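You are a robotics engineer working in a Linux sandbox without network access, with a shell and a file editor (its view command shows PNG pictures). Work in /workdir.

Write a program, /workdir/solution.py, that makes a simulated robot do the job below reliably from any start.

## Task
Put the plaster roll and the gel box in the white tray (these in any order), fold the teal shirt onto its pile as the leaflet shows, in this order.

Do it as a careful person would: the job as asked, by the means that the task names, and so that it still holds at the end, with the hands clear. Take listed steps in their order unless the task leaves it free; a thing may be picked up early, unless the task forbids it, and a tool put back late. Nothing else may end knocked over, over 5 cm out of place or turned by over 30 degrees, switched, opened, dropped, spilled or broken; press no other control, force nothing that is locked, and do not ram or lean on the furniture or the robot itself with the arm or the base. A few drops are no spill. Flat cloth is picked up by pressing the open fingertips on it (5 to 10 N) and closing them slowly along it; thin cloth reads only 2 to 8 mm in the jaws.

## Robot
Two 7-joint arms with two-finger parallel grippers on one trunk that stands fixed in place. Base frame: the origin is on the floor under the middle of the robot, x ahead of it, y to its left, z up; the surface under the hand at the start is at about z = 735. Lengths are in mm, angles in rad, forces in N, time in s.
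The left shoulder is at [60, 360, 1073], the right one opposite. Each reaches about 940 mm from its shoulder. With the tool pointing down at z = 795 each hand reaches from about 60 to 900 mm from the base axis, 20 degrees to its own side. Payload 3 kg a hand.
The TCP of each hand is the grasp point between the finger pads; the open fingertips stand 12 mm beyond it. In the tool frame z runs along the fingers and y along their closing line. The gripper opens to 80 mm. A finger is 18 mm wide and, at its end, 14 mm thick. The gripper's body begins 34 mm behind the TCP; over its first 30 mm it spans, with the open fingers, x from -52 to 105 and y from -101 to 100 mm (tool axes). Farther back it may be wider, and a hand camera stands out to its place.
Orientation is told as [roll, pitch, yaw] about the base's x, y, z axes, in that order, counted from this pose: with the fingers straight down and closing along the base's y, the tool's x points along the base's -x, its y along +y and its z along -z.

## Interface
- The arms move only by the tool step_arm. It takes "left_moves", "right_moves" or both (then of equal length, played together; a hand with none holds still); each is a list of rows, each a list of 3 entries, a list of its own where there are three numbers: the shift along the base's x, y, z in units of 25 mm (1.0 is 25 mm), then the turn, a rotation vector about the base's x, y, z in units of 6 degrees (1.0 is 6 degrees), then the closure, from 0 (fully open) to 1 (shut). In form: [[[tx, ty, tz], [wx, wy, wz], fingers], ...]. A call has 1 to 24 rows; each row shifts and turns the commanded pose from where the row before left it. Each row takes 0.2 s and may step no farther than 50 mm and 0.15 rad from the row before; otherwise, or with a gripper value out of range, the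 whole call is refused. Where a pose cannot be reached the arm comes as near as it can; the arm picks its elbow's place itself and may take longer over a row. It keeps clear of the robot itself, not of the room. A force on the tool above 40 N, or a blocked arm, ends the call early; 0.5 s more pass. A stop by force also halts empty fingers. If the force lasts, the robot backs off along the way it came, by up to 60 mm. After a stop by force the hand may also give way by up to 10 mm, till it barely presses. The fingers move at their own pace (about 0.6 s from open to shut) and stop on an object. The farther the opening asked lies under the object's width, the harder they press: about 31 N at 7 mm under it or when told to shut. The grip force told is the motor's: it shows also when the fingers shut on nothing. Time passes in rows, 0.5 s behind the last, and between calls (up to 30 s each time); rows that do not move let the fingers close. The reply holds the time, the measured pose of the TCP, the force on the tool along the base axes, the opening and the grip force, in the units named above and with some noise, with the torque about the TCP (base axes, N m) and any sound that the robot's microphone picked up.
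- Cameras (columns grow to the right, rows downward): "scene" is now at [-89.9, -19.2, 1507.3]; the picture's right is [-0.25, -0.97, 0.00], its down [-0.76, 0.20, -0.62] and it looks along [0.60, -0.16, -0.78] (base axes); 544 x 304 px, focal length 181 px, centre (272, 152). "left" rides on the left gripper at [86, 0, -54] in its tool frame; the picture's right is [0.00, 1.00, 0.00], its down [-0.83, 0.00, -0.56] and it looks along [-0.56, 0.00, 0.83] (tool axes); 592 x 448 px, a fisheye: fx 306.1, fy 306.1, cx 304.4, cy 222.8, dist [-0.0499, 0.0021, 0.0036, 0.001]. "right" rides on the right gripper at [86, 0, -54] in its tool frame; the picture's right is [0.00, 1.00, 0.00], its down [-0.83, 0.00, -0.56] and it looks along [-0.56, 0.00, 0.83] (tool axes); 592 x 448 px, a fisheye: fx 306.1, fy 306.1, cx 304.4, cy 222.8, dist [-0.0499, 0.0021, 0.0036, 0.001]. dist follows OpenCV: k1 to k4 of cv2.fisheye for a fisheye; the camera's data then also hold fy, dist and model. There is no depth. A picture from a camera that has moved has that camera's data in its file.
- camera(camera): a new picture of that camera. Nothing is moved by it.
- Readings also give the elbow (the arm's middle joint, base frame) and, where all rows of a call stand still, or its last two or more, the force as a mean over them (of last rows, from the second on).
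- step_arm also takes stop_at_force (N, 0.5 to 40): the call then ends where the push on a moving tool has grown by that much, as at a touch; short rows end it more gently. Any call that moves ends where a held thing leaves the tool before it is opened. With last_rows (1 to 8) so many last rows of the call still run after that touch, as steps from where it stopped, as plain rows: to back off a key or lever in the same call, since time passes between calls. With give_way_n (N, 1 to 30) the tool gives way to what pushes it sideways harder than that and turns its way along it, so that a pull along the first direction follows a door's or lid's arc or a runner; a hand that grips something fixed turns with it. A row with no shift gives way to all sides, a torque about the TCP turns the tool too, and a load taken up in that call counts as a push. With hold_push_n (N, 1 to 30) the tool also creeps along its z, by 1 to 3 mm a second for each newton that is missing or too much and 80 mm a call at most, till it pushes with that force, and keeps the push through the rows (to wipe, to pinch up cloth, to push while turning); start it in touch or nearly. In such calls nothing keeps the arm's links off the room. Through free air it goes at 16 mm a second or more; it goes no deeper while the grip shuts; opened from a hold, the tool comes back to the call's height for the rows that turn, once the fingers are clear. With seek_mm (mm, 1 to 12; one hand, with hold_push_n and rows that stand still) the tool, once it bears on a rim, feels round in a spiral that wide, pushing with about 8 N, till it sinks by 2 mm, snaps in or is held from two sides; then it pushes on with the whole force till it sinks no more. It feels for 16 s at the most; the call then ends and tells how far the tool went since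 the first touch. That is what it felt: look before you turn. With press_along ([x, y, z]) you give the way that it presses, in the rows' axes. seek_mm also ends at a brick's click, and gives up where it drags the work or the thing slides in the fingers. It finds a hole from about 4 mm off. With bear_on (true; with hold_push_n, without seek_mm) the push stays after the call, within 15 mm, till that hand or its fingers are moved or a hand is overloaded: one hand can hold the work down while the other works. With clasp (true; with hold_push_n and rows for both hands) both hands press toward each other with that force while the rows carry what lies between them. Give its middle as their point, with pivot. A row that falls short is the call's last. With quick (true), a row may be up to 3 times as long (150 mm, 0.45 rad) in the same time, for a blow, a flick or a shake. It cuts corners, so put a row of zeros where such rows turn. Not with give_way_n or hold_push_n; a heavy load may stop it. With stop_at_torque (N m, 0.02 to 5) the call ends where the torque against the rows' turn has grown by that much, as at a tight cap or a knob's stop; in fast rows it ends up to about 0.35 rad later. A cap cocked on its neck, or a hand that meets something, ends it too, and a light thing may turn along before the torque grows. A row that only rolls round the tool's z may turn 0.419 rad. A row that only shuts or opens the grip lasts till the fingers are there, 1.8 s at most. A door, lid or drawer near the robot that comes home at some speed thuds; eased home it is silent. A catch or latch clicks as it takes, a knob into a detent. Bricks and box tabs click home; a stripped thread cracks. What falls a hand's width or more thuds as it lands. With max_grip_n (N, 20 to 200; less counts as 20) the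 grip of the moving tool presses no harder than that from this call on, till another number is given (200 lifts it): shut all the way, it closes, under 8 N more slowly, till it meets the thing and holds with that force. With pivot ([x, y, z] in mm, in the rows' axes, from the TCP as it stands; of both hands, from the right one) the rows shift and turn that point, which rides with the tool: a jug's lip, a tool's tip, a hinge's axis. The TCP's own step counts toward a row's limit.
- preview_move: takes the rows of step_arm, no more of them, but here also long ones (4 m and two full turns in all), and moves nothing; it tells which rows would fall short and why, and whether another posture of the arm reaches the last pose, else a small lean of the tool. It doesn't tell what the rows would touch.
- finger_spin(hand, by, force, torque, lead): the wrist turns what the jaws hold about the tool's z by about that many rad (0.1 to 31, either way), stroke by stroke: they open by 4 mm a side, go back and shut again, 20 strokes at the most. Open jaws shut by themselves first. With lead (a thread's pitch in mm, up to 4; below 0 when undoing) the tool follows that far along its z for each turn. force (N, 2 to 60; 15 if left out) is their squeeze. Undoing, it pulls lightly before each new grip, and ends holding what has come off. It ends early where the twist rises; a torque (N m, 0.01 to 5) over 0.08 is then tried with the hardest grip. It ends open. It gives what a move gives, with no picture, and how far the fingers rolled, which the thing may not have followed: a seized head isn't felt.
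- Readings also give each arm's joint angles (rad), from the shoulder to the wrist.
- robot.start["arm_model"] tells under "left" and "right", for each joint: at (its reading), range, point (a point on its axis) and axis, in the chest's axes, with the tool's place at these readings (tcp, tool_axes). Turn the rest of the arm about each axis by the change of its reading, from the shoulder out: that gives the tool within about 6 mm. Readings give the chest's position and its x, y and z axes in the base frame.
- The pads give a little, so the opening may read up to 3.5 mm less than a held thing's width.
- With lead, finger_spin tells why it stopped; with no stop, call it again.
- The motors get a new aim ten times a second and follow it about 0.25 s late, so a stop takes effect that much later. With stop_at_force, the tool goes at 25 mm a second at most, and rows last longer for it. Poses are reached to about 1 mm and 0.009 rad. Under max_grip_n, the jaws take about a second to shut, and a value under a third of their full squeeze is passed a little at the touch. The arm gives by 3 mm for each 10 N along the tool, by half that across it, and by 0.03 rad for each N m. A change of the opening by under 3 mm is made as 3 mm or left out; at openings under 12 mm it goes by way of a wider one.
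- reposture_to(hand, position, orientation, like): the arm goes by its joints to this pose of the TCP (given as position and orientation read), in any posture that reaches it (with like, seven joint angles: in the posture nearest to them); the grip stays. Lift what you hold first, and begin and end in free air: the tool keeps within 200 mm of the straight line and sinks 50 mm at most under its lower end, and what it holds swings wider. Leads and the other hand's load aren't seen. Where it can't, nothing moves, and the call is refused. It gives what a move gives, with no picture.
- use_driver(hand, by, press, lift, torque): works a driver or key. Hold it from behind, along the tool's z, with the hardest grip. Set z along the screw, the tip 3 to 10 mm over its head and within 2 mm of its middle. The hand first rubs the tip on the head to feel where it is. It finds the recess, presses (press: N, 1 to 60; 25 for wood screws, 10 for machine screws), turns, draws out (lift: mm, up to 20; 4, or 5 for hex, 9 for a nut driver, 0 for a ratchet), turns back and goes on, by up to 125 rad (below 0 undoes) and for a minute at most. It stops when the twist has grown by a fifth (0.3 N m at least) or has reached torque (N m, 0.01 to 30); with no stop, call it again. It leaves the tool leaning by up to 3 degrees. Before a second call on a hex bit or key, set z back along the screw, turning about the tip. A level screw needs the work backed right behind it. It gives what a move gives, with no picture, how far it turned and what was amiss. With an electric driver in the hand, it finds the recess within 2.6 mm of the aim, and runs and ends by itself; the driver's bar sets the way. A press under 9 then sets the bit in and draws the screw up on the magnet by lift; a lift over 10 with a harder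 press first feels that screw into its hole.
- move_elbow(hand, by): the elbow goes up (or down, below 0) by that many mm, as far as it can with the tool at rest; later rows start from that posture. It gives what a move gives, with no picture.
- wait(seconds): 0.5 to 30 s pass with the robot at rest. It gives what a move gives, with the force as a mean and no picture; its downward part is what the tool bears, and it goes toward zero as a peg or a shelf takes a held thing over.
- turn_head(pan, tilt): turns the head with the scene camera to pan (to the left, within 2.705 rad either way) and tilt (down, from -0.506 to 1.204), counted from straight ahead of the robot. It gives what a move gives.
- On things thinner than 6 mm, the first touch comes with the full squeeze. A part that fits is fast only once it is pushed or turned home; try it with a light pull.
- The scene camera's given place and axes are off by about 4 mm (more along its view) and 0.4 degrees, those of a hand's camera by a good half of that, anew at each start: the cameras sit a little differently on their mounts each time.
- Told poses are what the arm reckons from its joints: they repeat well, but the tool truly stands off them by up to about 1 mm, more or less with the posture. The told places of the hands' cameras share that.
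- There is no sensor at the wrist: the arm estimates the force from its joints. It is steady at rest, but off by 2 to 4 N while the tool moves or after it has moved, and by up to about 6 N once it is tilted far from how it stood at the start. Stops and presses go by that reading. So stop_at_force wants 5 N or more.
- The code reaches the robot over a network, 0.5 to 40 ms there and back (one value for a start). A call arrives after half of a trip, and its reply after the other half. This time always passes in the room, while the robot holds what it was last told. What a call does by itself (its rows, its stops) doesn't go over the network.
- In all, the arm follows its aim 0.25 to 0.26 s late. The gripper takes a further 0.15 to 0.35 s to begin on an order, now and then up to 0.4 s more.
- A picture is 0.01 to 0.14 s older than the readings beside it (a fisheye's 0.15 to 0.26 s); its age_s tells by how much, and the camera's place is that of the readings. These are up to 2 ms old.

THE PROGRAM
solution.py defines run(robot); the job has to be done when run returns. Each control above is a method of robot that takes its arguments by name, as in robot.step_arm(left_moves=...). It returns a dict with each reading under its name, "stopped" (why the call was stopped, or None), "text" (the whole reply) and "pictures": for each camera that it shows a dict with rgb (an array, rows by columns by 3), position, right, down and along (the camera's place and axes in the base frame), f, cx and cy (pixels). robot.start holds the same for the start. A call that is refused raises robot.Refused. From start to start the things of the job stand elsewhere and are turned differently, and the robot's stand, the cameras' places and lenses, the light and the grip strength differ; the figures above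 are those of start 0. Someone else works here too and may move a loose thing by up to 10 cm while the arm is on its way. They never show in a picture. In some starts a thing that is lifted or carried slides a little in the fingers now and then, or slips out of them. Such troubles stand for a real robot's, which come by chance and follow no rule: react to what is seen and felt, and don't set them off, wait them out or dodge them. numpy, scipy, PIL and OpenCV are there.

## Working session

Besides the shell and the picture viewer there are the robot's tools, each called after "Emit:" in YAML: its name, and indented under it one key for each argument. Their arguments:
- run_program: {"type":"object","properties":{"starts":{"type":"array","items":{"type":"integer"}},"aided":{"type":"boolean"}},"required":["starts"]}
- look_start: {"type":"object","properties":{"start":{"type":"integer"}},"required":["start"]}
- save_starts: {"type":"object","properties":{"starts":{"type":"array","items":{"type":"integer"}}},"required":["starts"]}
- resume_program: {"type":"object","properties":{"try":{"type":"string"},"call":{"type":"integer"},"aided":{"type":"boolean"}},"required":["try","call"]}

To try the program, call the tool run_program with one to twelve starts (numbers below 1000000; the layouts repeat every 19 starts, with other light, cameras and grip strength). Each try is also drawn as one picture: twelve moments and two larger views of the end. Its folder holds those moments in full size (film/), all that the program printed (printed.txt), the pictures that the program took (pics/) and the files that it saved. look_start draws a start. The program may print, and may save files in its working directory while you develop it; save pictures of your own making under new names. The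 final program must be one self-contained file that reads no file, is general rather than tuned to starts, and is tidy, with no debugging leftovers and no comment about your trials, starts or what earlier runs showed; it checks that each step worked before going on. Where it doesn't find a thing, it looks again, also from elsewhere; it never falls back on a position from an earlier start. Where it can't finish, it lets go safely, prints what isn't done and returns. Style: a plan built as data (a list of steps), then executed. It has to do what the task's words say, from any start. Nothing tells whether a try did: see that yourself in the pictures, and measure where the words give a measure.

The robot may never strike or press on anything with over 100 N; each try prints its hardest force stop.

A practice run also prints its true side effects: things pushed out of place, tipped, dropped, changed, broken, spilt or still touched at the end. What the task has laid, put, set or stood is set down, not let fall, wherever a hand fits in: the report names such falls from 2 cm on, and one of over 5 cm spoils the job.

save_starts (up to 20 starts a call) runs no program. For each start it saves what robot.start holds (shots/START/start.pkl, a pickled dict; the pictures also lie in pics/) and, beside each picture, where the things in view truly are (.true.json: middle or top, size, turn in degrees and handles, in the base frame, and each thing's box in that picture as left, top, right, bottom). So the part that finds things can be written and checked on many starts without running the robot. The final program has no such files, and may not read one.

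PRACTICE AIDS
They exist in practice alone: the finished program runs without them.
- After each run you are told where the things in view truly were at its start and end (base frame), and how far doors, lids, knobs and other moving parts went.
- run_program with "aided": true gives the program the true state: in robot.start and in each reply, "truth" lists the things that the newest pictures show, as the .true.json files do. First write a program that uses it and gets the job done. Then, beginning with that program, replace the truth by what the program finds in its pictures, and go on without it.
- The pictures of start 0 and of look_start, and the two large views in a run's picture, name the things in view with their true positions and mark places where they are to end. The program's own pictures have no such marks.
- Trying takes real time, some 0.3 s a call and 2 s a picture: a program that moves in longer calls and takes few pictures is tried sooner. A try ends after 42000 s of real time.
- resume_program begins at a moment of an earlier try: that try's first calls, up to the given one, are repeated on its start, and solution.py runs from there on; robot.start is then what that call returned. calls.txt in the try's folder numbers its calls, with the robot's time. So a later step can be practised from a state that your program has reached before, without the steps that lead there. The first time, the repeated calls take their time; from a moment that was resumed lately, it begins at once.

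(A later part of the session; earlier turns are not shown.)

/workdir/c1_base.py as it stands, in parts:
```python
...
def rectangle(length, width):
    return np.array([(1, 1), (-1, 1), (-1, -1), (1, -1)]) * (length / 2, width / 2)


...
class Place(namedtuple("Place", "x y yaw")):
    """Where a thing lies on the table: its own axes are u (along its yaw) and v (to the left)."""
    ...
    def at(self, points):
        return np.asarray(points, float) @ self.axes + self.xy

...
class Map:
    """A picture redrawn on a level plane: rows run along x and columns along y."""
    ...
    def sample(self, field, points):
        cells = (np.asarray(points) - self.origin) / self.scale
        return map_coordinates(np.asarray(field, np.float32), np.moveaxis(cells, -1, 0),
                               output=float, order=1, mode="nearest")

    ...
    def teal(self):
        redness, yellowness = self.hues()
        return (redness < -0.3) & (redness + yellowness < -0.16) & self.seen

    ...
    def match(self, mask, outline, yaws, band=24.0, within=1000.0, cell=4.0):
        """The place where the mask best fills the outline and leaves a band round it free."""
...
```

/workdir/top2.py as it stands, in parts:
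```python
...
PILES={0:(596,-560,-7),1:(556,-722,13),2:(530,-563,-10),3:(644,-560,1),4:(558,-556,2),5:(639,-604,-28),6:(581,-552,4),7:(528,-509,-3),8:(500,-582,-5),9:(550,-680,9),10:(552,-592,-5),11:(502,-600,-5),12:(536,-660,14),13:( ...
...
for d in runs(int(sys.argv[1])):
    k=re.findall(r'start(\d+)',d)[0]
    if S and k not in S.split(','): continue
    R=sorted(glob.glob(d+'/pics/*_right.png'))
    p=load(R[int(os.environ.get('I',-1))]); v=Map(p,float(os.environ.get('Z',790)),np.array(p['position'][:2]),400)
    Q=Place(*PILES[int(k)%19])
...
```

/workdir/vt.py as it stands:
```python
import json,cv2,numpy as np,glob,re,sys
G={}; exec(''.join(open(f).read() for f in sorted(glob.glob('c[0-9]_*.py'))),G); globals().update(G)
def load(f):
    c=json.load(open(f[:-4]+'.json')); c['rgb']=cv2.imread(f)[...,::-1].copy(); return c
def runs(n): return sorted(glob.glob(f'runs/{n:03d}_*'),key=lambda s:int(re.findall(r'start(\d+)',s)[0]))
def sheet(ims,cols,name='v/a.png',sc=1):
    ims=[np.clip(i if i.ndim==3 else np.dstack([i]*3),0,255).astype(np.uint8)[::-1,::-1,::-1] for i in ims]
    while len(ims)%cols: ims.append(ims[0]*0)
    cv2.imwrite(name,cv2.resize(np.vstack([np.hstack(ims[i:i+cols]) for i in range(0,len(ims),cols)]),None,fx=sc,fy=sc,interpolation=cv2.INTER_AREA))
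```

Emit:
run_program:
  starts: [325,326,327,328,329,330,331,332,333,335,338,340]

```text
start 325: the program ran to its end; ended at 198 s after 102 calls; force stops 0; side effects: none; picture: runs/018_start325/film.png
truly, at the start (base frame, mm): plaster roll middle [379.0, 72.0, 747.0], turned -92.0 degrees; shirt tray top [488.0, 260.0, 739.0], turned -86.0 degrees; gel box middle [526.0, 75.0, 748.0], turned 27.0 degrees; teal shirt middle [611.0, -150.0, 737.0], its own corners (two of the hem, then the upper outer ends) [[379.0, -317.0, 737.0], [380.0, 16.0, 737.0], [726.0, 102.0, 738.0], [726.0, -403.0, 738.0]], the middle of its top edge [814.0, -150.0, 737.0], 100% lying open; white tray middle [488.0, 260.0, 750.0], turned -86.0 degrees; red tape gun middle [539.0, 454.0, 764.0], turned 10.0 degrees; folded teal shirt middle [530.0, -563.0, 766.0], turned -100.0 degrees; folded teal shirt middle [527.0, -575.0, 745.0], turned -103.0 degrees
truly, at the end (base frame, mm): plaster roll middle [528.0, 260.0, 751.0], turned -87.0 degrees; shirt tray top [488.0, 260.0, 739.0], turned -86.0 degrees; gel box middle [461.0, 258.0, 752.0], turned -86.0 degrees; teal shirt middle [522.0, -556.0, 791.0], its own corners (two of the hem, then the upper outer ends) [[622.0, -541.0, 784.0], [602.0, -599.0, 781.0], [551.0, -506.0, 796.0], [544.0, -607.0, 791.0]], the middle of its top edge [647.0, -564.0, 782.0], 27% lying open; folded teal shirt middle [530.0, -563.0, 766.0], turned -100.0 degrees; folded teal shirt middle [527.0, -575.0, 745.0], turned -103.0 degrees; white tray middle [488.0, 260.0, 750.0], turned -86.0 degrees; red tape gun middle [539.0, 454.0, 764.0], turned 10.0 degrees; leaflet middle [830.0, -647.0, 868.0], turned -103.0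 degrees; brown carton right bottom flap middle [423.0, 660.0, 739.0], turned to -0.0 degrees (shut 90.0, open 0.0); brown carton right wall middle [505.0, 660.0, 739.0], turned to 2.0 degrees (shut 90.0, open 0.0)
truly, parts that move: brown carton right wall turns from 90 (shut) to 0 (open) degrees: 2 at the start, 2 to 2 on the way, 2 at the end; brown carton right top flap turns from 90 (shut) to 0 (open) degrees: -0 at the start, -0 to -0 on the way, -0 at the end; brown carton right bottom flap turns from 90 (shut) to 0 (open) degrees: -0 at the start, -0 to -0 on the way, -0 at the end; brown carton back wall turns from 90 (shut) to 0 (open) degrees: 178 at the start, 178 to 178 on the way, 178 at the end; brown carton back top flap turns from 90 (shut) to 0 (open) degrees: 0 at the start, 0 to 0 on the way, 0 at the end; brown carton back bottom flap turns from 90 (shut) to 0 (open) degrees: 0 at the start, 0 to 0 on the way, 0 at the end
The roll and the box are in the tray, and the shirt lies folded on its pile.

start 326: the program ran to its end; ended at 198 s after 102 calls; force stops 0; side effects: none; picture: runs/018_start326/film.png
truly, at the start (base frame, mm): plaster roll middle [546.0, 47.0, 747.0], turned -104.0 degrees; shirt tray top [555.0, 173.0, 739.0], turned -93.0 degrees; gel box middle [636.0, 40.0, 748.0], turned -162.0 degrees; teal shirt middle [711.0, -200.0, 737.0], its own corners (two of the hem, then the upper outer ends) [[479.0, -367.0, 737.0], [480.0, -34.0, 737.0], [826.0, 52.0, 738.0], [826.0, -453.0, 738.0]], the middle of its top edge [914.0, -200.0, 737.0], 100% lying open; white tray middle [555.0, 173.0, 750.0], turned -93.0 degrees; red tape gun middle [639.0, 404.0, 764.0], turned 10.0 degrees
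truly, at the end (base frame, mm): plaster roll middle [594.0, 168.0, 751.0], turned -56.0 degrees; shirt tray top [555.0, 173.0, 739.0], turned -93.0 degrees; gel box middle [522.0, 168.0, 752.0], turned 88.0 degrees; teal shirt middle [619.0, -557.0, 790.0], its own corners (two of the hem, then the upper outer ends) [[712.0, -515.0, 778.0], [702.0, -593.0, 783.0], [649.0, -498.0, 800.0], [640.0, -612.0, 787.0]], the middle of its top edge [742.0, -553.0, 778.0], 27% lying open; folded teal shirt middle [644.0, -560.0, 766.0], turned -89.0 degrees; folded teal shirt middle [643.0, -569.0, 745.0], turned -91.0 degrees; white tray middle [555.0, 173.0, 750.0], turned -93.0 degrees; leaflet middle [936.0, -712.0, 868.0], turned -103.0 degrees; red tape gun middle [639.0, 404.0, 764.0], turned 10.0 degrees; brown carton right bottom flap middle [523.0, 610.0, 739.0], turned to -0.0 degrees (shut 90.0, open 0.0); brown carton back bottom flap middle [519.0, 640.0, 746.0], turned to 0.0 degrees (shut 90.0, open 0.0); brown carton right wall middle [605.0, 610.0, 739.0], turned to 2.0 degrees (shut 90.0, open 0.0)
truly, parts that move: brown carton right wall turns from 90 (shut) to 0 (open) degrees: 2 at the start, 2 to 2 on the way, 2 at the end; brown carton right bottom flap turns from 90 (shut) to 0 (open) degrees: -0 at the start, -0 to -0 on the way, -0 at the end; brown carton back bottom flap turns from 90 (shut) to 0 (open) degrees: 0 at the start, 0 to 0 on the way, 0 at the end
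The roll and the box are in the tray, and the shirt lies folded on its pile.

start 327: the program ran to its end; ended at 192 s after 101 calls; force stops 0; side effects: none; picture: runs/018_start327/film.png
truly, at the start (base frame, mm): plaster roll middle [493.0, 25.0, 747.0], turned -103.0 degrees; shirt tray top [590.0, 201.0, 739.0], turned -119.0 degrees; gel box middle [577.0, 31.0, 748.0], turned 0.0 degrees; teal shirt middle [661.0, -200.0, 737.0], its own corners (two of the hem, then the upper outer ends) [[429.0, -367.0, 737.0], [430.0, -34.0, 737.0], [776.0, 52.0, 738.0], [776.0, -453.0, 738.0]], the middle of its top edge [864.0, -200.0, 737.0], 100% lying open; white tray middle [590.0, 201.0, 750.0], turned -119.0 degrees; red tape gun middle [589.0, 404.0, 764.0], turned 10.0 degrees; folded teal shirt middle [558.0, -556.0, 766.0], turned -88.0 degrees; folded teal shirt middle [557.0, -564.0, 745.0], turned -90.0 degrees
truly, at the end (base frame, mm): plaster roll middle [622.0, 179.0, 751.0], turned -130.0 degrees; shirt tray top [590.0, 201.0, 739.0], turned -119.0 degrees; gel box middle [566.0, 214.0, 752.0], turned -119.0 degrees; teal shirt middle [544.0, -551.0, 790.0], its own corners (two of the hem, then the upper outer ends) [[641.0, -523.0, 784.0], [625.0, -595.0, 784.0], [573.0, -505.0, 800.0], [565.0, -603.0, 787.0]], the middle of its top edge [670.0, -541.0, 787.0], 27% lying open; folded teal shirt middle [558.0, -556.0, 766.0], turned -88.0 degrees; folded teal shirt middle [557.0, -564.0, 745.0], turned -90.0 degrees; red tape gun middle [589.0, 404.0, 764.0], turned 10.0 degrees; white tray middle [590.0, 201.0, 750.0], turned -119.0 degrees; leaflet middle [863.0, -701.0, 868.0], turned -106.0 degrees; brown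 carton right bottom flap middle [473.0, 610.0, 739.0], turned to -0.0 degrees (shut 90.0, open 0.0); brown carton right wall middle [555.0, 610.0, 739.0], turned to 2.0 degrees (shut 90.0, open 0.0); brown carton back bottom flap middle [469.0, 640.0, 746.0], turned to 0.0 degrees (shut 90.0, open 0.0); brown carton back wall middle [555.0, 640.0, 746.0], turned to 178.0 degrees (shut 90.0, open 0.0)
truly, parts that move: brown carton right top flap turns from 90 (shut) to 0 (open) degrees: -0 at the start, -0 to -0 on the way, -0 at the end; brown carton right wall turns from 90 (shut) to 0 (open) degrees: 2 at the start, 2 to 2 on the way, 2 at the end; brown carton back wall turns from 90 (shut) to 0 (open) degrees: 178 at the start, 178 to 178 on the way, 178 at the end; brown carton back top flap turns from 90 (shut) to 0 (open) degrees: 0 at the start, 0 to 0 on the way, 0 at the end; brown carton back bottom flap turns from 90 (shut) to 0 (open) degrees: 0 at the start, 0 to 0 on the way, 0 at the end; brown carton right bottom flap turns from 90 (shut) to 0 (open) degrees: -0 at the start, -0 to -0 on the way, -0 at the end
The roll and the box are in the tray, and the shirt lies folded on its pile.

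start 328: the program ran to its end; ended at 210 s after 103 calls; force stops 0; side effects: none; picture: runs/018_start328/film.png
truly, at the start (base frame, mm): plaster roll middle [537.0, 46.0, 747.0], turned -126.0 degrees; shirt tray top [546.0, 180.0, 739.0], turned -86.0 degrees; gel box middle [766.0, 127.0, 748.0], turned -107.0 degrees; teal shirt middle [711.0, -200.0, 737.0], its own corners (two of the hem, then the upper outer ends) [[479.0, -367.0, 737.0], [480.0, -34.0, 737.0], [826.0, 52.0, 738.0], [826.0, -453.0, 738.0]], the middle of its top edge [914.0, -200.0, 737.0], 100% lying open; white tray middle [546.0, 180.0, 750.0], turned -86.0 degrees; red tape gun middle [639.0, 404.0, 764.0], turned 10.0 degrees
truly, at the end (base frame, mm): plaster roll middle [584.0, 182.0, 751.0], turned -122.0 degrees; shirt tray top [546.0, 180.0, 739.0], turned -86.0 degrees; gel box middle [518.0, 181.0, 752.0], turned -86.0 degrees; teal shirt middle [626.0, -592.0, 791.0], its own corners (two of the hem, then the upper outer ends) [[710.0, -622.0, 782.0], [678.0, -668.0, 780.0], [667.0, -550.0, 802.0], [641.0, -644.0, 796.0]], the middle of its top edge [736.0, -651.0, 782.0], 27% lying open; folded teal shirt middle [639.0, -604.0, 766.0], turned -118.0 degrees; folded teal shirt middle [632.0, -606.0, 745.0], turned -120.0 degrees; white tray middle [546.0, 180.0, 750.0], turned -86.0 degrees; leaflet middle [948.0, -719.0, 868.0], turned -101.0 degrees; red tape gun middle [639.0, 404.0, 764.0], turned 10.0 degrees; brown carton right bottom flap middle [523.0, 610.0, 739.0], turned to -0.0 degrees (shut 90.0, open 0.0); brown carton back bottom flap middle [519.0, 640.0, 746.0], turned to 0.0 degrees (shut 90.0, open 0.0); brown carton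 right wall middle [605.0, 610.0, 739.0], turned to 2.0 degrees (shut 90.0, open 0.0)
truly, parts that move: brown carton right wall turns from 90 (shut) to 0 (open) degrees: 2 at the start, 2 to 2 on the way, 2 at the end; brown carton right top flap turns from 90 (shut) to 0 (open) degrees: -0 at the start, -0 to -0 on the way, -0 at the end; brown carton right bottom flap turns from 90 (shut) to 0 (open) degrees: -0 at the start, -0 to -0 on the way, -0 at the end; brown carton back bottom flap turns from 90 (shut) to 0 (open) degrees: 0 at the start, 0 to 0 on the way, 0 at the end
The roll and the box are in the tray, and the shirt lies folded on its pile.

start 329: the program ran to its end; ended at 195 s after 104 calls; force stops 0; side effects: none; picture: runs/018_start329/film.png
truly, at the start (base frame, mm): plaster roll middle [597.0, 0.0, 747.0], turned -71.0 degrees; shirt tray top [545.0, 173.0, 739.0], turned -90.0 degrees; gel box middle [732.0, 99.0, 748.0], turned -8.0 degrees; teal shirt middle [711.0, -200.0, 737.0], its own corners (two of the hem, then the upper outer ends) [[479.0, -367.0, 737.0], [480.0, -34.0, 737.0], [826.0, 52.0, 738.0], [826.0, -453.0, 738.0]], the middle of its top edge [914.0, -200.0, 737.0], 100% lying open; red tape gun middle [639.0, 404.0, 764.0], turned 10.0 degrees; folded teal shirt middle [581.0, -552.0, 766.0], turned -86.0 degrees; white tray middle [545.0, 173.0, 750.0], turned -90.0 degrees; folded teal shirt middle [583.0, -558.0, 745.0], turned -89.0 degrees
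truly, at the end (base frame, mm): plaster roll middle [583.0, 172.0, 751.0], turned -71.0 degrees; shirt tray top [545.0, 173.0, 739.0], turned -90.0 degrees; gel box middle [513.0, 174.0, 752.0], turned -91.0 degrees; teal shirt middle [561.0, -546.0, 790.0], its own corners (two of the hem, then the upper outer ends) [[655.0, -506.0, 785.0], [642.0, -587.0, 781.0], [579.0, -483.0, 798.0], [588.0, -598.0, 794.0]], the middle of its top edge [685.0, -520.0, 778.0], 28% lying open; folded teal shirt middle [581.0, -552.0, 766.0], turned -86.0 degrees; folded teal shirt middle [583.0, -558.0, 745.0], turned -89.0 degrees; white tray middle [545.0, 173.0, 750.0], turned -90.0 degrees; red tape gun middle [639.0, 404.0, 764.0], turned 10.0 degrees; leaflet middle [915.0, -739.0, 868.0], turned -108.0 degrees; brown carton right bottom flap middle [523.0, 610.0, 739.0], turned to -0.0 degrees (shut 90.0, open 0.0); brown carton back bottom flap middle [519.0, 640.0, 746.0], turned to 0.0 degrees (shut 90.0, open 0.0); brown carton right wall middle [605.0, 610.0, 739.0], turned to 2.0 degrees (shut 90.0, open 0.0)
truly, parts that move: brown carton right bottom flap turns from 90 (shut) to 0 (open) degrees: -0 at the start, -0 to -0 on the way, -0 at the end; brown carton back bottom flap turns from 90 (shut) to 0 (open) degrees: 0 at the start, 0 to 0 on the way, 0 at the end; brown carton right wall turns from 90 (shut) to 0 (open) degrees: 2 at the start, 2 to 2 on the way, 2 at the end
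The roll and the box are in the tray, and the shirt lies folded on its pile.

start 330: the program ran to its end; ended at 197 s after 105 calls; force stops 0; side effects: none; picture: runs/018_start330/film.png
truly, at the start (base frame, mm): plaster roll middle [386.0, 77.0, 747.0], turned -114.0 degrees; shirt tray top [515.0, 235.0, 739.0], turned -71.0 degrees; gel box middle [577.0, 102.0, 748.0], turned 10.0 degrees; teal shirt middle [611.0, -150.0, 737.0], its own corners (two of the hem, then the upper outer ends) [[379.0, -317.0, 737.0], [380.0, 16.0, 737.0], [726.0, 102.0, 738.0], [726.0, -403.0, 738.0]], the middle of its top edge [814.0, -150.0, 737.0], 100% lying open; white tray middle [515.0, 235.0, 750.0], turned -71.0 degrees; red tape gun middle [539.0, 454.0, 764.0], turned 10.0 degrees; folded teal shirt middle [528.0, -509.0, 766.0], turned -93.0 degrees; folded teal shirt middle [526.0, -521.0, 745.0], turned -96.0 degrees
truly, at the end (base frame, mm): plaster roll middle [551.0, 247.0, 751.0], turned -102.0 degrees; shirt tray top [515.0, 235.0, 739.0], turned -71.0 degrees; gel box middle [485.0, 226.0, 752.0], turned -71.0 degrees; teal shirt middle [519.0, -504.0, 792.0], its own corners (two of the hem, then the upper outer ends) [[614.0, -473.0, 786.0], [599.0, -552.0, 780.0], [539.0, -451.0, 790.0], [536.0, -551.0, 795.0]], the middle of its top edge [644.0, -509.0, 786.0], 27% lying open; folded teal shirt middle [528.0, -509.0, 766.0], turned -93.0 degrees; folded teal shirt middle [526.0, -521.0, 745.0], turned -96.0 degrees; white tray middle [515.0, 235.0, 750.0], turned -71.0 degrees; red tape gun middle [539.0, 454.0, 764.0], turned 10.0 degrees; leaflet middle [838.0, -652.0, 868.0], turned -100.0 degrees; brown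 carton right bottom flap middle [423.0, 660.0, 739.0], turned to -0.0 degrees (shut 90.0, open 0.0); brown carton right wall middle [505.0, 660.0, 739.0], turned to 2.0 degrees (shut 90.0, open 0.0)
truly, parts that move: brown carton right top flap turns from 90 (shut) to 0 (open) degrees: -0 at the start, -0 to -0 on the way, -0 at the end; brown carton right wall turns from 90 (shut) to 0 (open) degrees: 2 at the start, 2 to 2 on the way, 2 at the end; brown carton back top flap turns from 90 (shut) to 0 (open) degrees: 0 at the start, 0 to 0 on the way, 0 at the end; brown carton back wall turns from 90 (shut) to 0 (open) degrees: 178 at the start, 178 to 178 on the way, 178 at the end; brown carton right bottom flap turns from 90 (shut) to 0 (open) degrees: -0 at the start, -0 to -0 on the way, -0 at the end
The roll and the box are in the tray, and the shirt lies folded on its pile.

start 331: the program ran to its end; ended at 204 s after 103 calls; force stops 0; side effects: none; picture: runs/018_start331/film.png
truly, at the start (base frame, mm): plaster roll middle [389.0, -2.0, 747.0], turned -107.0 degrees; shirt tray top [466.0, 133.0, 739.0], turned -75.0 degrees; gel box middle [484.0, 6.0, 748.0], turned -7.0 degrees; teal shirt middle [611.0, -250.0, 737.0], its own corners (two of the hem, then the upper outer ends) [[379.0, -417.0, 737.0], [380.0, -84.0, 737.0], [726.0, 2.0, 738.0], [726.0, -503.0, 738.0]], the middle of its top edge [814.0, -250.0, 737.0], 100% lying open; red tape gun middle [539.0, 354.0, 764.0], turned 10.0 degrees; white tray middle [466.0, 133.0, 750.0], turned -75.0 degrees; folded teal shirt middle [500.0, -582.0, 766.0], turned -95.0 degrees; folded teal shirt middle [498.0, -595.0, 745.0], turned -97.0 degrees
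truly, at the end (base frame, mm): plaster roll middle [504.0, 147.0, 751.0], turned -110.0 degrees; shirt tray top [466.0, 133.0, 739.0], turned -75.0 degrees; gel box middle [437.0, 129.0, 752.0], turned -76.0 degrees; teal shirt middle [483.0, -578.0, 791.0], its own corners (two of the hem, then the upper outer ends) [[572.0, -554.0, 782.0], [568.0, -614.0, 780.0], [519.0, -529.0, 795.0], [502.0, -632.0, 793.0]], the middle of its top edge [605.0, -595.0, 778.0], 27% lying open; folded teal shirt middle [500.0, -582.0, 766.0], turned -95.0 degrees; folded teal shirt middle [498.0, -595.0, 745.0], turned -97.0 degrees; red tape gun middle [539.0, 354.0, 764.0], turned 10.0 degrees; white tray middle [466.0, 133.0, 750.0], turned -75.0 degrees; leaflet middle [793.0, -755.0, 868.0], turned -102.0 degrees; brown carton right bottom flap middle [423.0, 560.0, 739.0], turned to -0.0 degrees (shut 90.0, open 0.0); brown carton right wall middle [505.0, 560.0, 739.0], turned to 2.0 degrees (shut 90.0, open 0.0); brown carton back bottom flap middle [419.0, 590.0, 746.0], turned to 0.0 degrees (shut 90.0, open 0.0); brown carton back wall middle [505.0, 590.0, 746.0], turned to 178.0 degrees (shut 90.0, open 0.0); brown carton right top flap middle [588.0, 560.0, 739.0], turned to -0.0 degrees (shut 90.0, open 0.0); brown carton back top flap middle [591.0, 590.0, 746.0], turned to 0.0 degrees (shut 90.0, open 0.0)
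truly, parts that move: brown carton right wall turns from 90 (shut) to 0 (open) degrees: 2 at the start, 2 to 2 on the way, 2 at the end; brown carton right bottom flap turns from 90 (shut) to 0 (open) degrees: -0 at the start, -0 to -0 on the way, -0 at the end; brown carton back wall turns from 90 (shut) to 0 (open) degrees: 178 at the start, 178 to 178 on the way, 178 at the end; brown carton back bottom flap turns from 90 (shut) to 0 (open) degrees: 0 at the start, 0 to 0 on the way, 0 at the end; brown carton right top flap turns from 90 (shut) to 0 (open) degrees: -0 at the start, -0 to -0 on the way, -0 at the end; brown carton back top flap turns from 90 (shut) to 0 (open) degrees: 0 at the start, 0 to 0 on the way, 0 at the end
The roll and the box are in the tray, and the shirt lies folded on its pile.

start 332: the program ran to its end; ended at 189 s after 101 calls; force stops 0; side effects: none; picture: runs/018_start332/film.png
truly, at the start (base frame, mm): plaster roll middle [577.0, -14.0, 747.0], turned -118.0 degrees; shirt tray top [521.0, 129.0, 739.0], turned -94.0 degrees; gel box middle [621.0, -92.0, 748.0], turned 0.0 degrees; teal shirt middle [661.0, -300.0, 737.0], its own corners (two of the hem, then the upper outer ends) [[429.0, -467.0, 737.0], [430.0, -134.0, 737.0], [776.0, -48.0, 738.0], [776.0, -553.0, 738.0]], the middle of its top edge [864.0, -300.0, 737.0], 100% lying open; white tray middle [521.0, 129.0, 750.0], turned -94.0 degrees; red tape gun middle [589.0, 304.0, 764.0], turned 10.0 degrees
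truly, at the end (base frame, mm): plaster roll middle [560.0, 127.0, 751.0], turned -93.0 degrees; shirt tray top [521.0, 129.0, 739.0], turned -94.0 degrees; gel box middle [492.0, 133.0, 752.0], turned -94.0 degrees; teal shirt middle [529.0, -680.0, 791.0], its own corners (two of the hem, then the upper outer ends) [[619.0, -620.0, 780.0], [620.0, -720.0, 782.0], [540.0, -627.0, 793.0], [562.0, -723.0, 801.0]], the middle of its top edge [649.0, -655.0, 778.0], 27% lying open; folded teal shirt middle [550.0, -680.0, 766.0], turned -81.0 degrees; folded teal shirt middle [552.0, -683.0, 745.0], turned -84.0 degrees; red tape gun middle [589.0, 304.0, 764.0], turned 10.0 degrees; brown carton right bottom flap middle [473.0, 510.0, 739.0], turned to -0.0 degrees (shut 90.0, open 0.0); brown carton back bottom flap middle [469.0, 540.0, 746.0], turned to 0.0 degrees (shut 90.0, open 0.0); white tray middle [521.0, 129.0, 750.0], turned -94.0 degrees; brown carton right wall middle [555.0, 510.0, 739.0], turned to 2.0 degrees (shut 90.0, open 0.0); brown carton back wall middle [555.0, 540.0, 746.0], turned to 178.0 degrees (shut 90.0, open 0.0); leaflet middle [897.0, -804.0, 868.0], turned -104.0 degrees; brown carton right top flap middle [638.0, 510.0, 739.0], turned to -0.0 degrees (shut 90.0, open 0.0); brown carton back top flap middle [641.0, 540.0, 746.0], turned to 0.0 degrees (shut 90.0, open 0.0)
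truly, parts that move: brown carton right wall turns from 90 (shut) to 0 (open) degrees: 2 at the start, 2 to 2 on the way, 2 at the end; brown carton right bottom flap turns from 90 (shut) to 0 (open) degrees: -0 at the start, -0 to -0 on the way, -0 at the end; brown carton back wall turns from 90 (shut) to 0 (open) degrees: 178 at the start, 178 to 178 on the way, 178 at the end; brown carton back top flap turns from 90 (shut) to 0 (open) degrees: 0 at the start, 0 to 0 on the way, 0 at the end; brown carton back bottom flap turns from 90 (shut) to 0 (open) degrees: 0 at the start, 0 to 0 on the way, 0 at the end; brown carton right top flap turns from 90 (shut) to 0 (open) degrees: -0 at the start, -0 to -0 on the way, -0 at the end
The roll and the box are in the tray, and the shirt lies folded on its pile.

start 333: the program ran to its end; ended at 198 s after 100 calls; force stops 0; side effects: none; picture: runs/018_start333/film.png
truly, at the start (base frame, mm): plaster roll middle [433.0, 81.0, 747.0], turned -117.0 degrees; shirt tray top [604.0, 189.0, 739.0], turned -62.0 degrees; gel box middle [540.0, 8.0, 748.0], turned -1.0 degrees; teal shirt middle [661.0, -200.0, 737.0], its own corners (two of the hem, then the upper outer ends) [[430.0, -367.0, 737.0], [430.0, -34.0, 737.0], [776.0, 52.0, 738.0], [776.0, -452.0, 738.0]], the middle of its top edge [864.0, -200.0, 737.0], 100% lying open; white tray middle [604.0, 189.0, 750.0], turned -62.0 degrees; red tape gun middle [589.0, 404.0, 764.0], turned 10.0 degrees
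truly, at the end (base frame, mm): plaster roll middle [637.0, 207.0, 751.0], turned -91.0 degrees; shirt tray top [604.0, 189.0, 739.0], turned -62.0 degrees; gel box middle [574.0, 171.0, 752.0], turned -63.0 degrees; teal shirt middle [534.0, -587.0, 790.0], its own corners (two of the hem, then the upper outer ends) [[620.0, -569.0, 789.0], [612.0, -645.0, 784.0], [564.0, -531.0, 800.0], [563.0, -630.0, 793.0]], the middle of its top edge [660.0, -606.0, 779.0], 27% lying open; folded teal shirt middle [552.0, -592.0, 766.0], turned -95.0 degrees; folded teal shirt middle [549.0, -605.0, 745.0], turned -98.0 degrees; red tape gun middle [589.0, 404.0, 764.0], turned 10.0 degrees; white tray middle [604.0, 189.0, 750.0], turned -62.0 degrees; leaflet middle [889.0, -741.0, 868.0], turned -109.0 degrees; brown carton right bottom flap middle [473.0, 610.0, 739.0], turned to -0.0 degrees (shut 90.0, open 0.0); brown carton right wall middle [555.0, 610.0, 739.0], turned to 2.0 degrees (shut 90.0, open 0.0); brown carton back bottom flap middle [469.0, 640.0, 746.0], turned to 0.0 degrees (shut 90.0, open 0.0); brown carton back wall middle [555.0, 640.0, 746.0], turned to 178.0 degrees (shut 90.0, open 0.0)
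truly, parts that move: brown carton right top flap turns from 90 (shut) to 0 (open) degrees: -0 at the start, -0 to -0 on the way, -0 at the end; brown carton right wall turns from 90 (shut) to 0 (open) degrees: 2 at the start, 2 to 2 on the way, 2 at the end; brown carton back top flap turns from 90 (shut) to 0 (open) degrees: 0 at the start, 0 to 0 on the way, 0 at the end; brown carton right bottom flap turns from 90 (shut) to 0 (open) degrees: -0 at the start, -0 to -0 on the way, -0 at the end; brown carton back wall turns from 90 (shut) to 0 (open) degrees: 178 at the start, 178 to 178 on the way, 178 at the end; brown carton back bottom flap turns from 90 (shut) to 0 (open) degrees: 0 at the start, 0 to 0 on the way, 0 at the end
The roll and the box are in the tray, and the shirt lies folded on its pile.

start 335: the program ran to its end; ended at 203 s after 102 calls; force stops 0; side effects: none; picture: runs/018_start335/film.png
truly, at the start (base frame, mm): plaster roll middle [375.0, 3.0, 747.0], turned -103.0 degrees; shirt tray top [441.0, 122.0, 739.0], turned -98.0 degrees; gel box middle [503.0, -16.0, 748.0], turned 3.0 degrees; teal shirt middle [611.0, -250.0, 737.0], its own corners (two of the hem, then the upper outer ends) [[379.0, -417.0, 737.0], [380.0, -84.0, 737.0], [726.0, 2.0, 738.0], [726.0, -503.0, 738.0]], the middle of its top edge [814.0, -250.0, 737.0], 100% lying open; white tray middle [441.0, 122.0, 750.0], turned -98.0 degrees; red tape gun middle [539.0, 354.0, 764.0], turned 10.0 degrees; folded teal shirt middle [536.0, -660.0, 766.0], turned -76.0 degrees; folded teal shirt middle [538.0, -662.0, 745.0], turned -79.0 degrees
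truly, at the end (base frame, mm): plaster roll middle [478.0, 118.0, 751.0], turned -151.0 degrees; shirt tray top [441.0, 122.0, 739.0], turned -98.0 degrees; gel box middle [411.0, 128.0, 752.0], turned -99.0 degrees; teal shirt middle [532.0, -664.0, 792.0], its own corners (two of the hem, then the upper outer ends) [[615.0, -608.0, 781.0], [619.0, -685.0, 782.0], [560.0, -626.0, 791.0], [560.0, -704.0, 787.0]], the middle of its top edge [657.0, -647.0, 789.0], 27% lying open; folded teal shirt middle [536.0, -660.0, 766.0], turned -76.0 degrees; folded teal shirt middle [538.0, -662.0, 745.0], turned -79.0 degrees; red tape gun middle [539.0, 354.0, 764.0], turned 10.0 degrees; leaflet middle [814.0, -770.0, 868.0], turned -96.0 degrees; white tray middle [441.0, 122.0, 750.0], turned -98.0 degrees; brown carton right bottom flap middle [423.0, 560.0, 739.0], turned to -0.0 degrees (shut 90.0, open 0.0); brown carton right wall middle [505.0, 560.0, 739.0], turned to 2.0 degrees (shut 90.0, open 0.0); brown carton back bottom flap middle [419.0, 590.0, 746.0], turned to 0.0 degrees (shut 90.0, open 0.0); brown carton back wall middle [505.0, 590.0, 746.0], turned to 178.0 degrees (shut 90.0, open 0.0); brown carton right top flap middle [588.0, 560.0, 739.0], turned to -0.0 degrees (shut 90.0, open 0.0); brown carton back top flap middle [591.0, 590.0, 746.0], turned to 0.0 degrees (shut 90.0, open 0.0)
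truly, parts that move: brown carton right bottom flap turns from 90 (shut) to 0 (open) degrees: -0 at the start, -0 to -0 on the way, -0 at the end; brown carton right wall turns from 90 (shut) to 0 (open) degrees: 2 at the start, 2 to 2 on the way, 2 at the end; brown carton back bottom flap turns from 90 (shut) to 0 (open) degrees: 0 at the start, 0 to 0 on the way, 0 at the end; brown carton back wall turns from 90 (shut) to 0 (open) degrees: 178 at the start, 178 to 178 on the way, 178 at the end; brown carton right top flap turns from 90 (shut) to 0 (open) degrees: -0 at the start, -0 to -0 on the way, -0 at the end; brown carton back top flap turns from 90 (shut) to 0 (open) degrees: 0 at the start, 0 to 0 on the way, 0 at the end
The roll and the box are in the tray, and the shirt lies folded on its pile.

start 338: the program ran to its end; ended at 206 s after 104 calls; force stops 0; side effects: none; picture: runs/018_start338/film.png
truly, at the start (base frame, mm): plaster roll middle [438.0, 90.0, 747.0], turned -83.0 degrees; shirt tray top [568.0, 236.0, 739.0], turned -85.0 degrees; gel box middle [533.0, 114.0, 748.0], turned -19.0 degrees; teal shirt middle [661.0, -150.0, 737.0], its own corners (two of the hem, then the upper outer ends) [[430.0, -317.0, 737.0], [430.0, 16.0, 737.0], [776.0, 102.0, 738.0], [776.0, -402.0, 738.0]], the middle of its top edge [864.0, -150.0, 737.0], 100% lying open; white tray middle [568.0, 236.0, 750.0], turned -85.0 degrees; red tape gun middle [589.0, 454.0, 764.0], turned 10.0 degrees; folded teal shirt middle [563.0, -511.0, 766.0], turned -98.0 degrees; brown carton right wall middle [555.0, 660.0, 739.0], turned to 2.0 degrees (shut 90.0, open 0.0); folded teal shirt middle [560.0, -525.0, 745.0],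 turned -101.0 degrees; brown carton right bottom flap middle [473.0, 660.0, 739.0], turned to -0.0 degrees (shut 90.0, open 0.0); brown carton right top flap middle [637.0, 660.0, 739.0], turned to -0.0 degrees (shut 90.0, open 0.0)
truly, at the end (base frame, mm): plaster roll middle [607.0, 239.0, 751.0], turned -79.0 degrees; shirt tray top [568.0, 236.0, 739.0], turned -85.0 degrees; gel box middle [536.0, 231.0, 752.0], turned -85.0 degrees; teal shirt middle [558.0, -510.0, 793.0], its own corners (two of the hem, then the upper outer ends) [[638.0, -517.0, 786.0], [619.0, -566.0, 792.0], [602.0, -475.0, 812.0], [588.0, -546.0, 795.0]], the middle of its top edge [682.0, -519.0, 788.0], 25% lying open; folded teal shirt middle [563.0, -511.0, 766.0], turned -98.0 degrees; folded teal shirt middle [560.0, -525.0, 745.0], turned -101.0 degrees; white tray middle [568.0, 236.0, 750.0], turned -85.0 degrees; red tape gun middle [589.0, 454.0, 764.0], turned 10.0 degrees; leaflet middle [856.0, -708.0, 868.0], turned -102.0 degrees; brown carton right bottom flap middle [473.0, 660.0, 739.0], turned to -0.0 degrees (shut 90.0, open 0.0)
truly, parts that move: brown carton right wall turns from 90 (shut) to 0 (open) degrees: 2 at the start, 2 to 2 on the way, 2 at the end; brown carton right bottom flap turns from 90 (shut) to 0 (open) degrees: -0 at the start, -0 to -0 on the way, -0 at the end; brown carton right top flap turns from 90 (shut) to 0 (open) degrees: -0 at the start, -0 to -0 on the way, -0 at the end
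The roll and the box are in the tray, and the shirt lies folded on its pile.

start 340: the program ran to its end; ended at 197 s after 104 calls; force stops 0; side effects: none; picture: runs/018_start340/film.png
truly, at the start (base frame, mm): plaster roll middle [392.0, -26.0, 747.0], turned -53.0 degrees; shirt tray top [536.0, 88.0, 739.0], turned -97.0 degrees; gel box middle [488.0, -30.0, 748.0], turned -17.0 degrees; teal shirt middle [611.0, -300.0, 737.0], its own corners (two of the hem, then the upper outer ends) [[380.0, -467.0, 737.0], [380.0, -134.0, 737.0], [726.0, -48.0, 738.0], [726.0, -552.0, 738.0]], the middle of its top edge [814.0, -300.0, 737.0], 100% lying open; white tray middle [536.0, 88.0, 750.0], turned -97.0 degrees; red tape gun middle [539.0, 304.0, 764.0], turned 10.0 degrees; folded teal shirt middle [496.0, -729.0, 766.0], turned -93.0 degrees; folded teal shirt middle [494.0, -741.0, 745.0], turned -96.0 degrees
truly, at the end (base frame, mm): plaster roll middle [574.0, 82.0, 751.0], turned -60.0 degrees; shirt tray top [536.0, 88.0, 739.0], turned -97.0 degrees; gel box middle [504.0, 91.0, 752.0], turned -98.0 degrees; teal shirt middle [464.0, -727.0, 793.0], its own corners (two of the hem, then the upper outer ends) [[551.0, -721.0, 790.0], [554.0, -783.0, 788.0], [490.0, -684.0, 802.0], [483.0, -789.0, 788.0]], the middle of its top edge [586.0, -721.0, 778.0], 27% lying open; folded teal shirt middle [496.0, -729.0, 766.0], turned -93.0 degrees; folded teal shirt middle [494.0, -741.0, 745.0], turned -96.0 degrees; red tape gun middle [539.0, 304.0, 764.0], turned 10.0 degrees; brown carton right bottom flap middle [423.0, 510.0, 739.0], turned to -0.0 degrees (shut 90.0, open 0.0); brown carton right wall middle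 [505.0, 510.0, 739.0], turned to 2.0 degrees (shut 90.0, open 0.0); brown carton back bottom flap middle [419.0, 540.0, 746.0], turned to 0.0 degrees (shut 90.0, open 0.0); brown carton back wall middle [505.0, 540.0, 746.0], turned to 178.0 degrees (shut 90.0, open 0.0); leaflet middle [811.0, -861.0, 868.0], turned -101.0 degrees; brown carton right top flap middle [587.0, 510.0, 739.0], turned to -0.0 degrees (shut 90.0, open 0.0); brown carton back top flap middle [591.0, 540.0, 746.0], turned to 0.0 degrees (shut 90.0, open 0.0); white tray middle [536.0, 88.0, 750.0], turned -97.0 degrees
truly, parts that move: brown carton right top flap turns from 90 (shut) to 0 (open) degrees: -0 at the start, -0 to -0 on the way, -0 at the end; brown carton right wall turns from 90 (shut) to 0 (open) degrees: 2 at the start, 2 to 2 on the way, 2 at the end; brown carton back wall turns from 90 (shut) to 0 (open) degrees: 178 at the start, 178 to 178 on the way, 178 at the end; brown carton right bottom flap turns from 90 (shut) to 0 (open) degrees: -0 at the start, -0 to -0 on the way, -0 at the end; brown carton back bottom flap turns from 90 (shut) to 0 (open) degrees: 0 at the start, 0 to 0 on the way, 0 at the end; brown carton back top flap turns from 90 (shut) to 0 (open) degrees: 0 at the start, 0 to 0 on the way, 0 at the end
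The roll and the box are in the tray, and the shirt lies folded on its pile.
```

```bash
cd /workdir; cp solution.py old_sol_run18.txt; python3 top2.py 18
```

```text
start  left right collar fold (edge minus pile edge, outward +)  | width length | max corner | widths at u=-90,0,60
325 0 -3 3 -6 | 186 226 | w 186 173 174 c 2 3 2 | paw (array([23, 13]), 3, 806)
326 0 -6 -9 11 | 183 231 | w 181 177 169 c 4 0 -3 | paw (array([6, 2]), 0, 805)
327 8 -12 1 2 | 184 232 | w 185 172 167 c 11 5 1 | paw (array([19, 17]), -1, 804)
328 3 -6 -2 0 | 186 227 | w 187 172 168 c 5 3 -2 | paw (array([17,  7]), -2, 806)
329 3 -5 0 6 | 187 235 | w 188 182 179 c 5 3 4 | paw (array([11, 17]), 4, 801)
330 4 1 2 0 | 194 231 | w 195 177 171 c 1 5 0 | paw (array([22,  7]), 3, 814)
331 -2 -6 -2 3 | 181 230 | w 183 177 169 c 2 -1 -3 | paw (array([15,  0]), -1, 803)
332 0 3 -5 10 | 192 234 | w 192 180 174 c -1 2 1 | paw (array([8, 5]), 2, 801)
333 3 -3 0 4 | 189 233 | w 189 174 169 c 4 1 -1 | paw (array([16, -1]), -2, 802)
335 -5 -1 7 -7 | 183 229 | w 178 169 169 c -6 -8 -5 | paw (array([ 34, -13]), -5, 806)
338 1 -6 6 -10 | 184 225 | w 182 165 169 c 4 0 0 | paw (array([39, 10]), 0, 808)
340 3 -7 -18 16 | 185 227 | w 183 168 168 c 3 1 2 | paw (array([ 0, 15]), -1, 810)
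```

View /workdir/v/a.png

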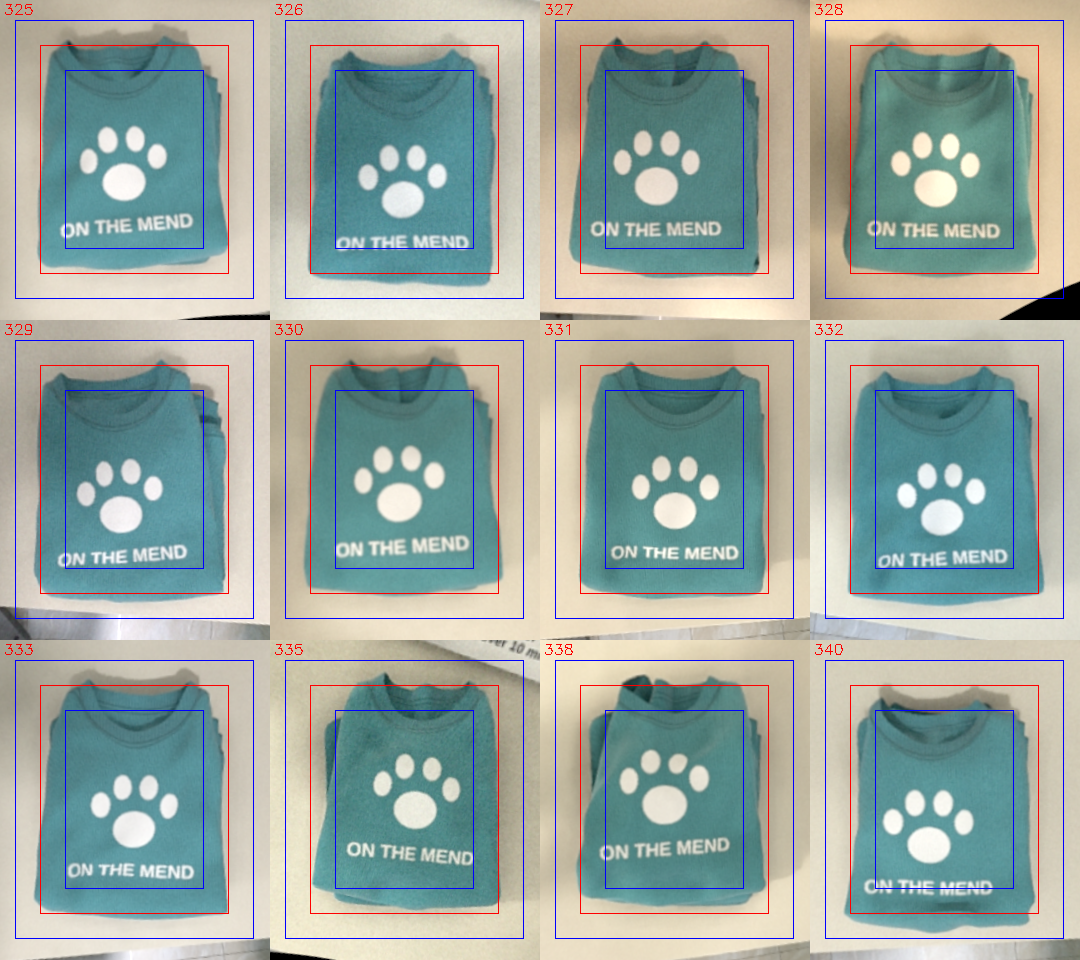

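```bash
cd /workdir; cat > st.py <<'E'
# st.py RUN S=starts : side-folded, packet, laid, final
from vt import *
import os
exec(open('top2.py').read().split('\n')[3])
cols=[]; S=os.environ.get('S')
def crop(v,Q,h):
    g=np.dstack(np.meshgrid(np.arange(-h,h*1.),np.arange(-125,125.),indexing='ij')); P=Q.at(g)
    im=np.dstack([v.sample(v.rgb[...,c],P) for c in range(3)]); im=np.clip(255*(im/np.percentile(im,97)*1.0)**.7,0,255).astype(np.uint8).copy()
    return im[::-1,::-1,::-1].copy()
for d in runs(int(sys.argv[1])):
    k=re.findall(r'start(\d+)',d)[0]
    if S and k not in S.split(','): continue
    R=[load(f) for f in sorted(glob.glob(d+'/pics/*_right.png'))[1:]]; Q=Place(*PILES[int(k)%19])
    p=[p for p in R if p['position'][2]>1130][-1]; v=Map(p,745,np.array(p['position'][:2]),400); g=v.match(v.teal(),rectangle(430,180),[0],within=150)[1]; a=crop(v,g,240)
    p=R[-6]; v=Map(p,747,np.array(p['position'][:2]),300); g=v.match(v.teal(),rectangle(215,180),[0],within=150)[1]; b=crop(v,g,130)
    im=np.vstack([a,b,*(crop(Map(R[i],790,Q.xy,300),Q,135) for i in(-3,-1))]); cv2.putText(im,k,(3,14),0,.5,(0,0,255),1); cols.append(im)
sc=float(os.environ.get('SC',.8)); cv2.imwrite('v/a.png',cv2.resize(np.hstack(cols[:6]),None,fx=sc,fy=sc,interpolation=cv2.INTER_AREA))
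E
S=327,329,331,335,338,340 python3 st.py 18
```

```text
(no output)
```

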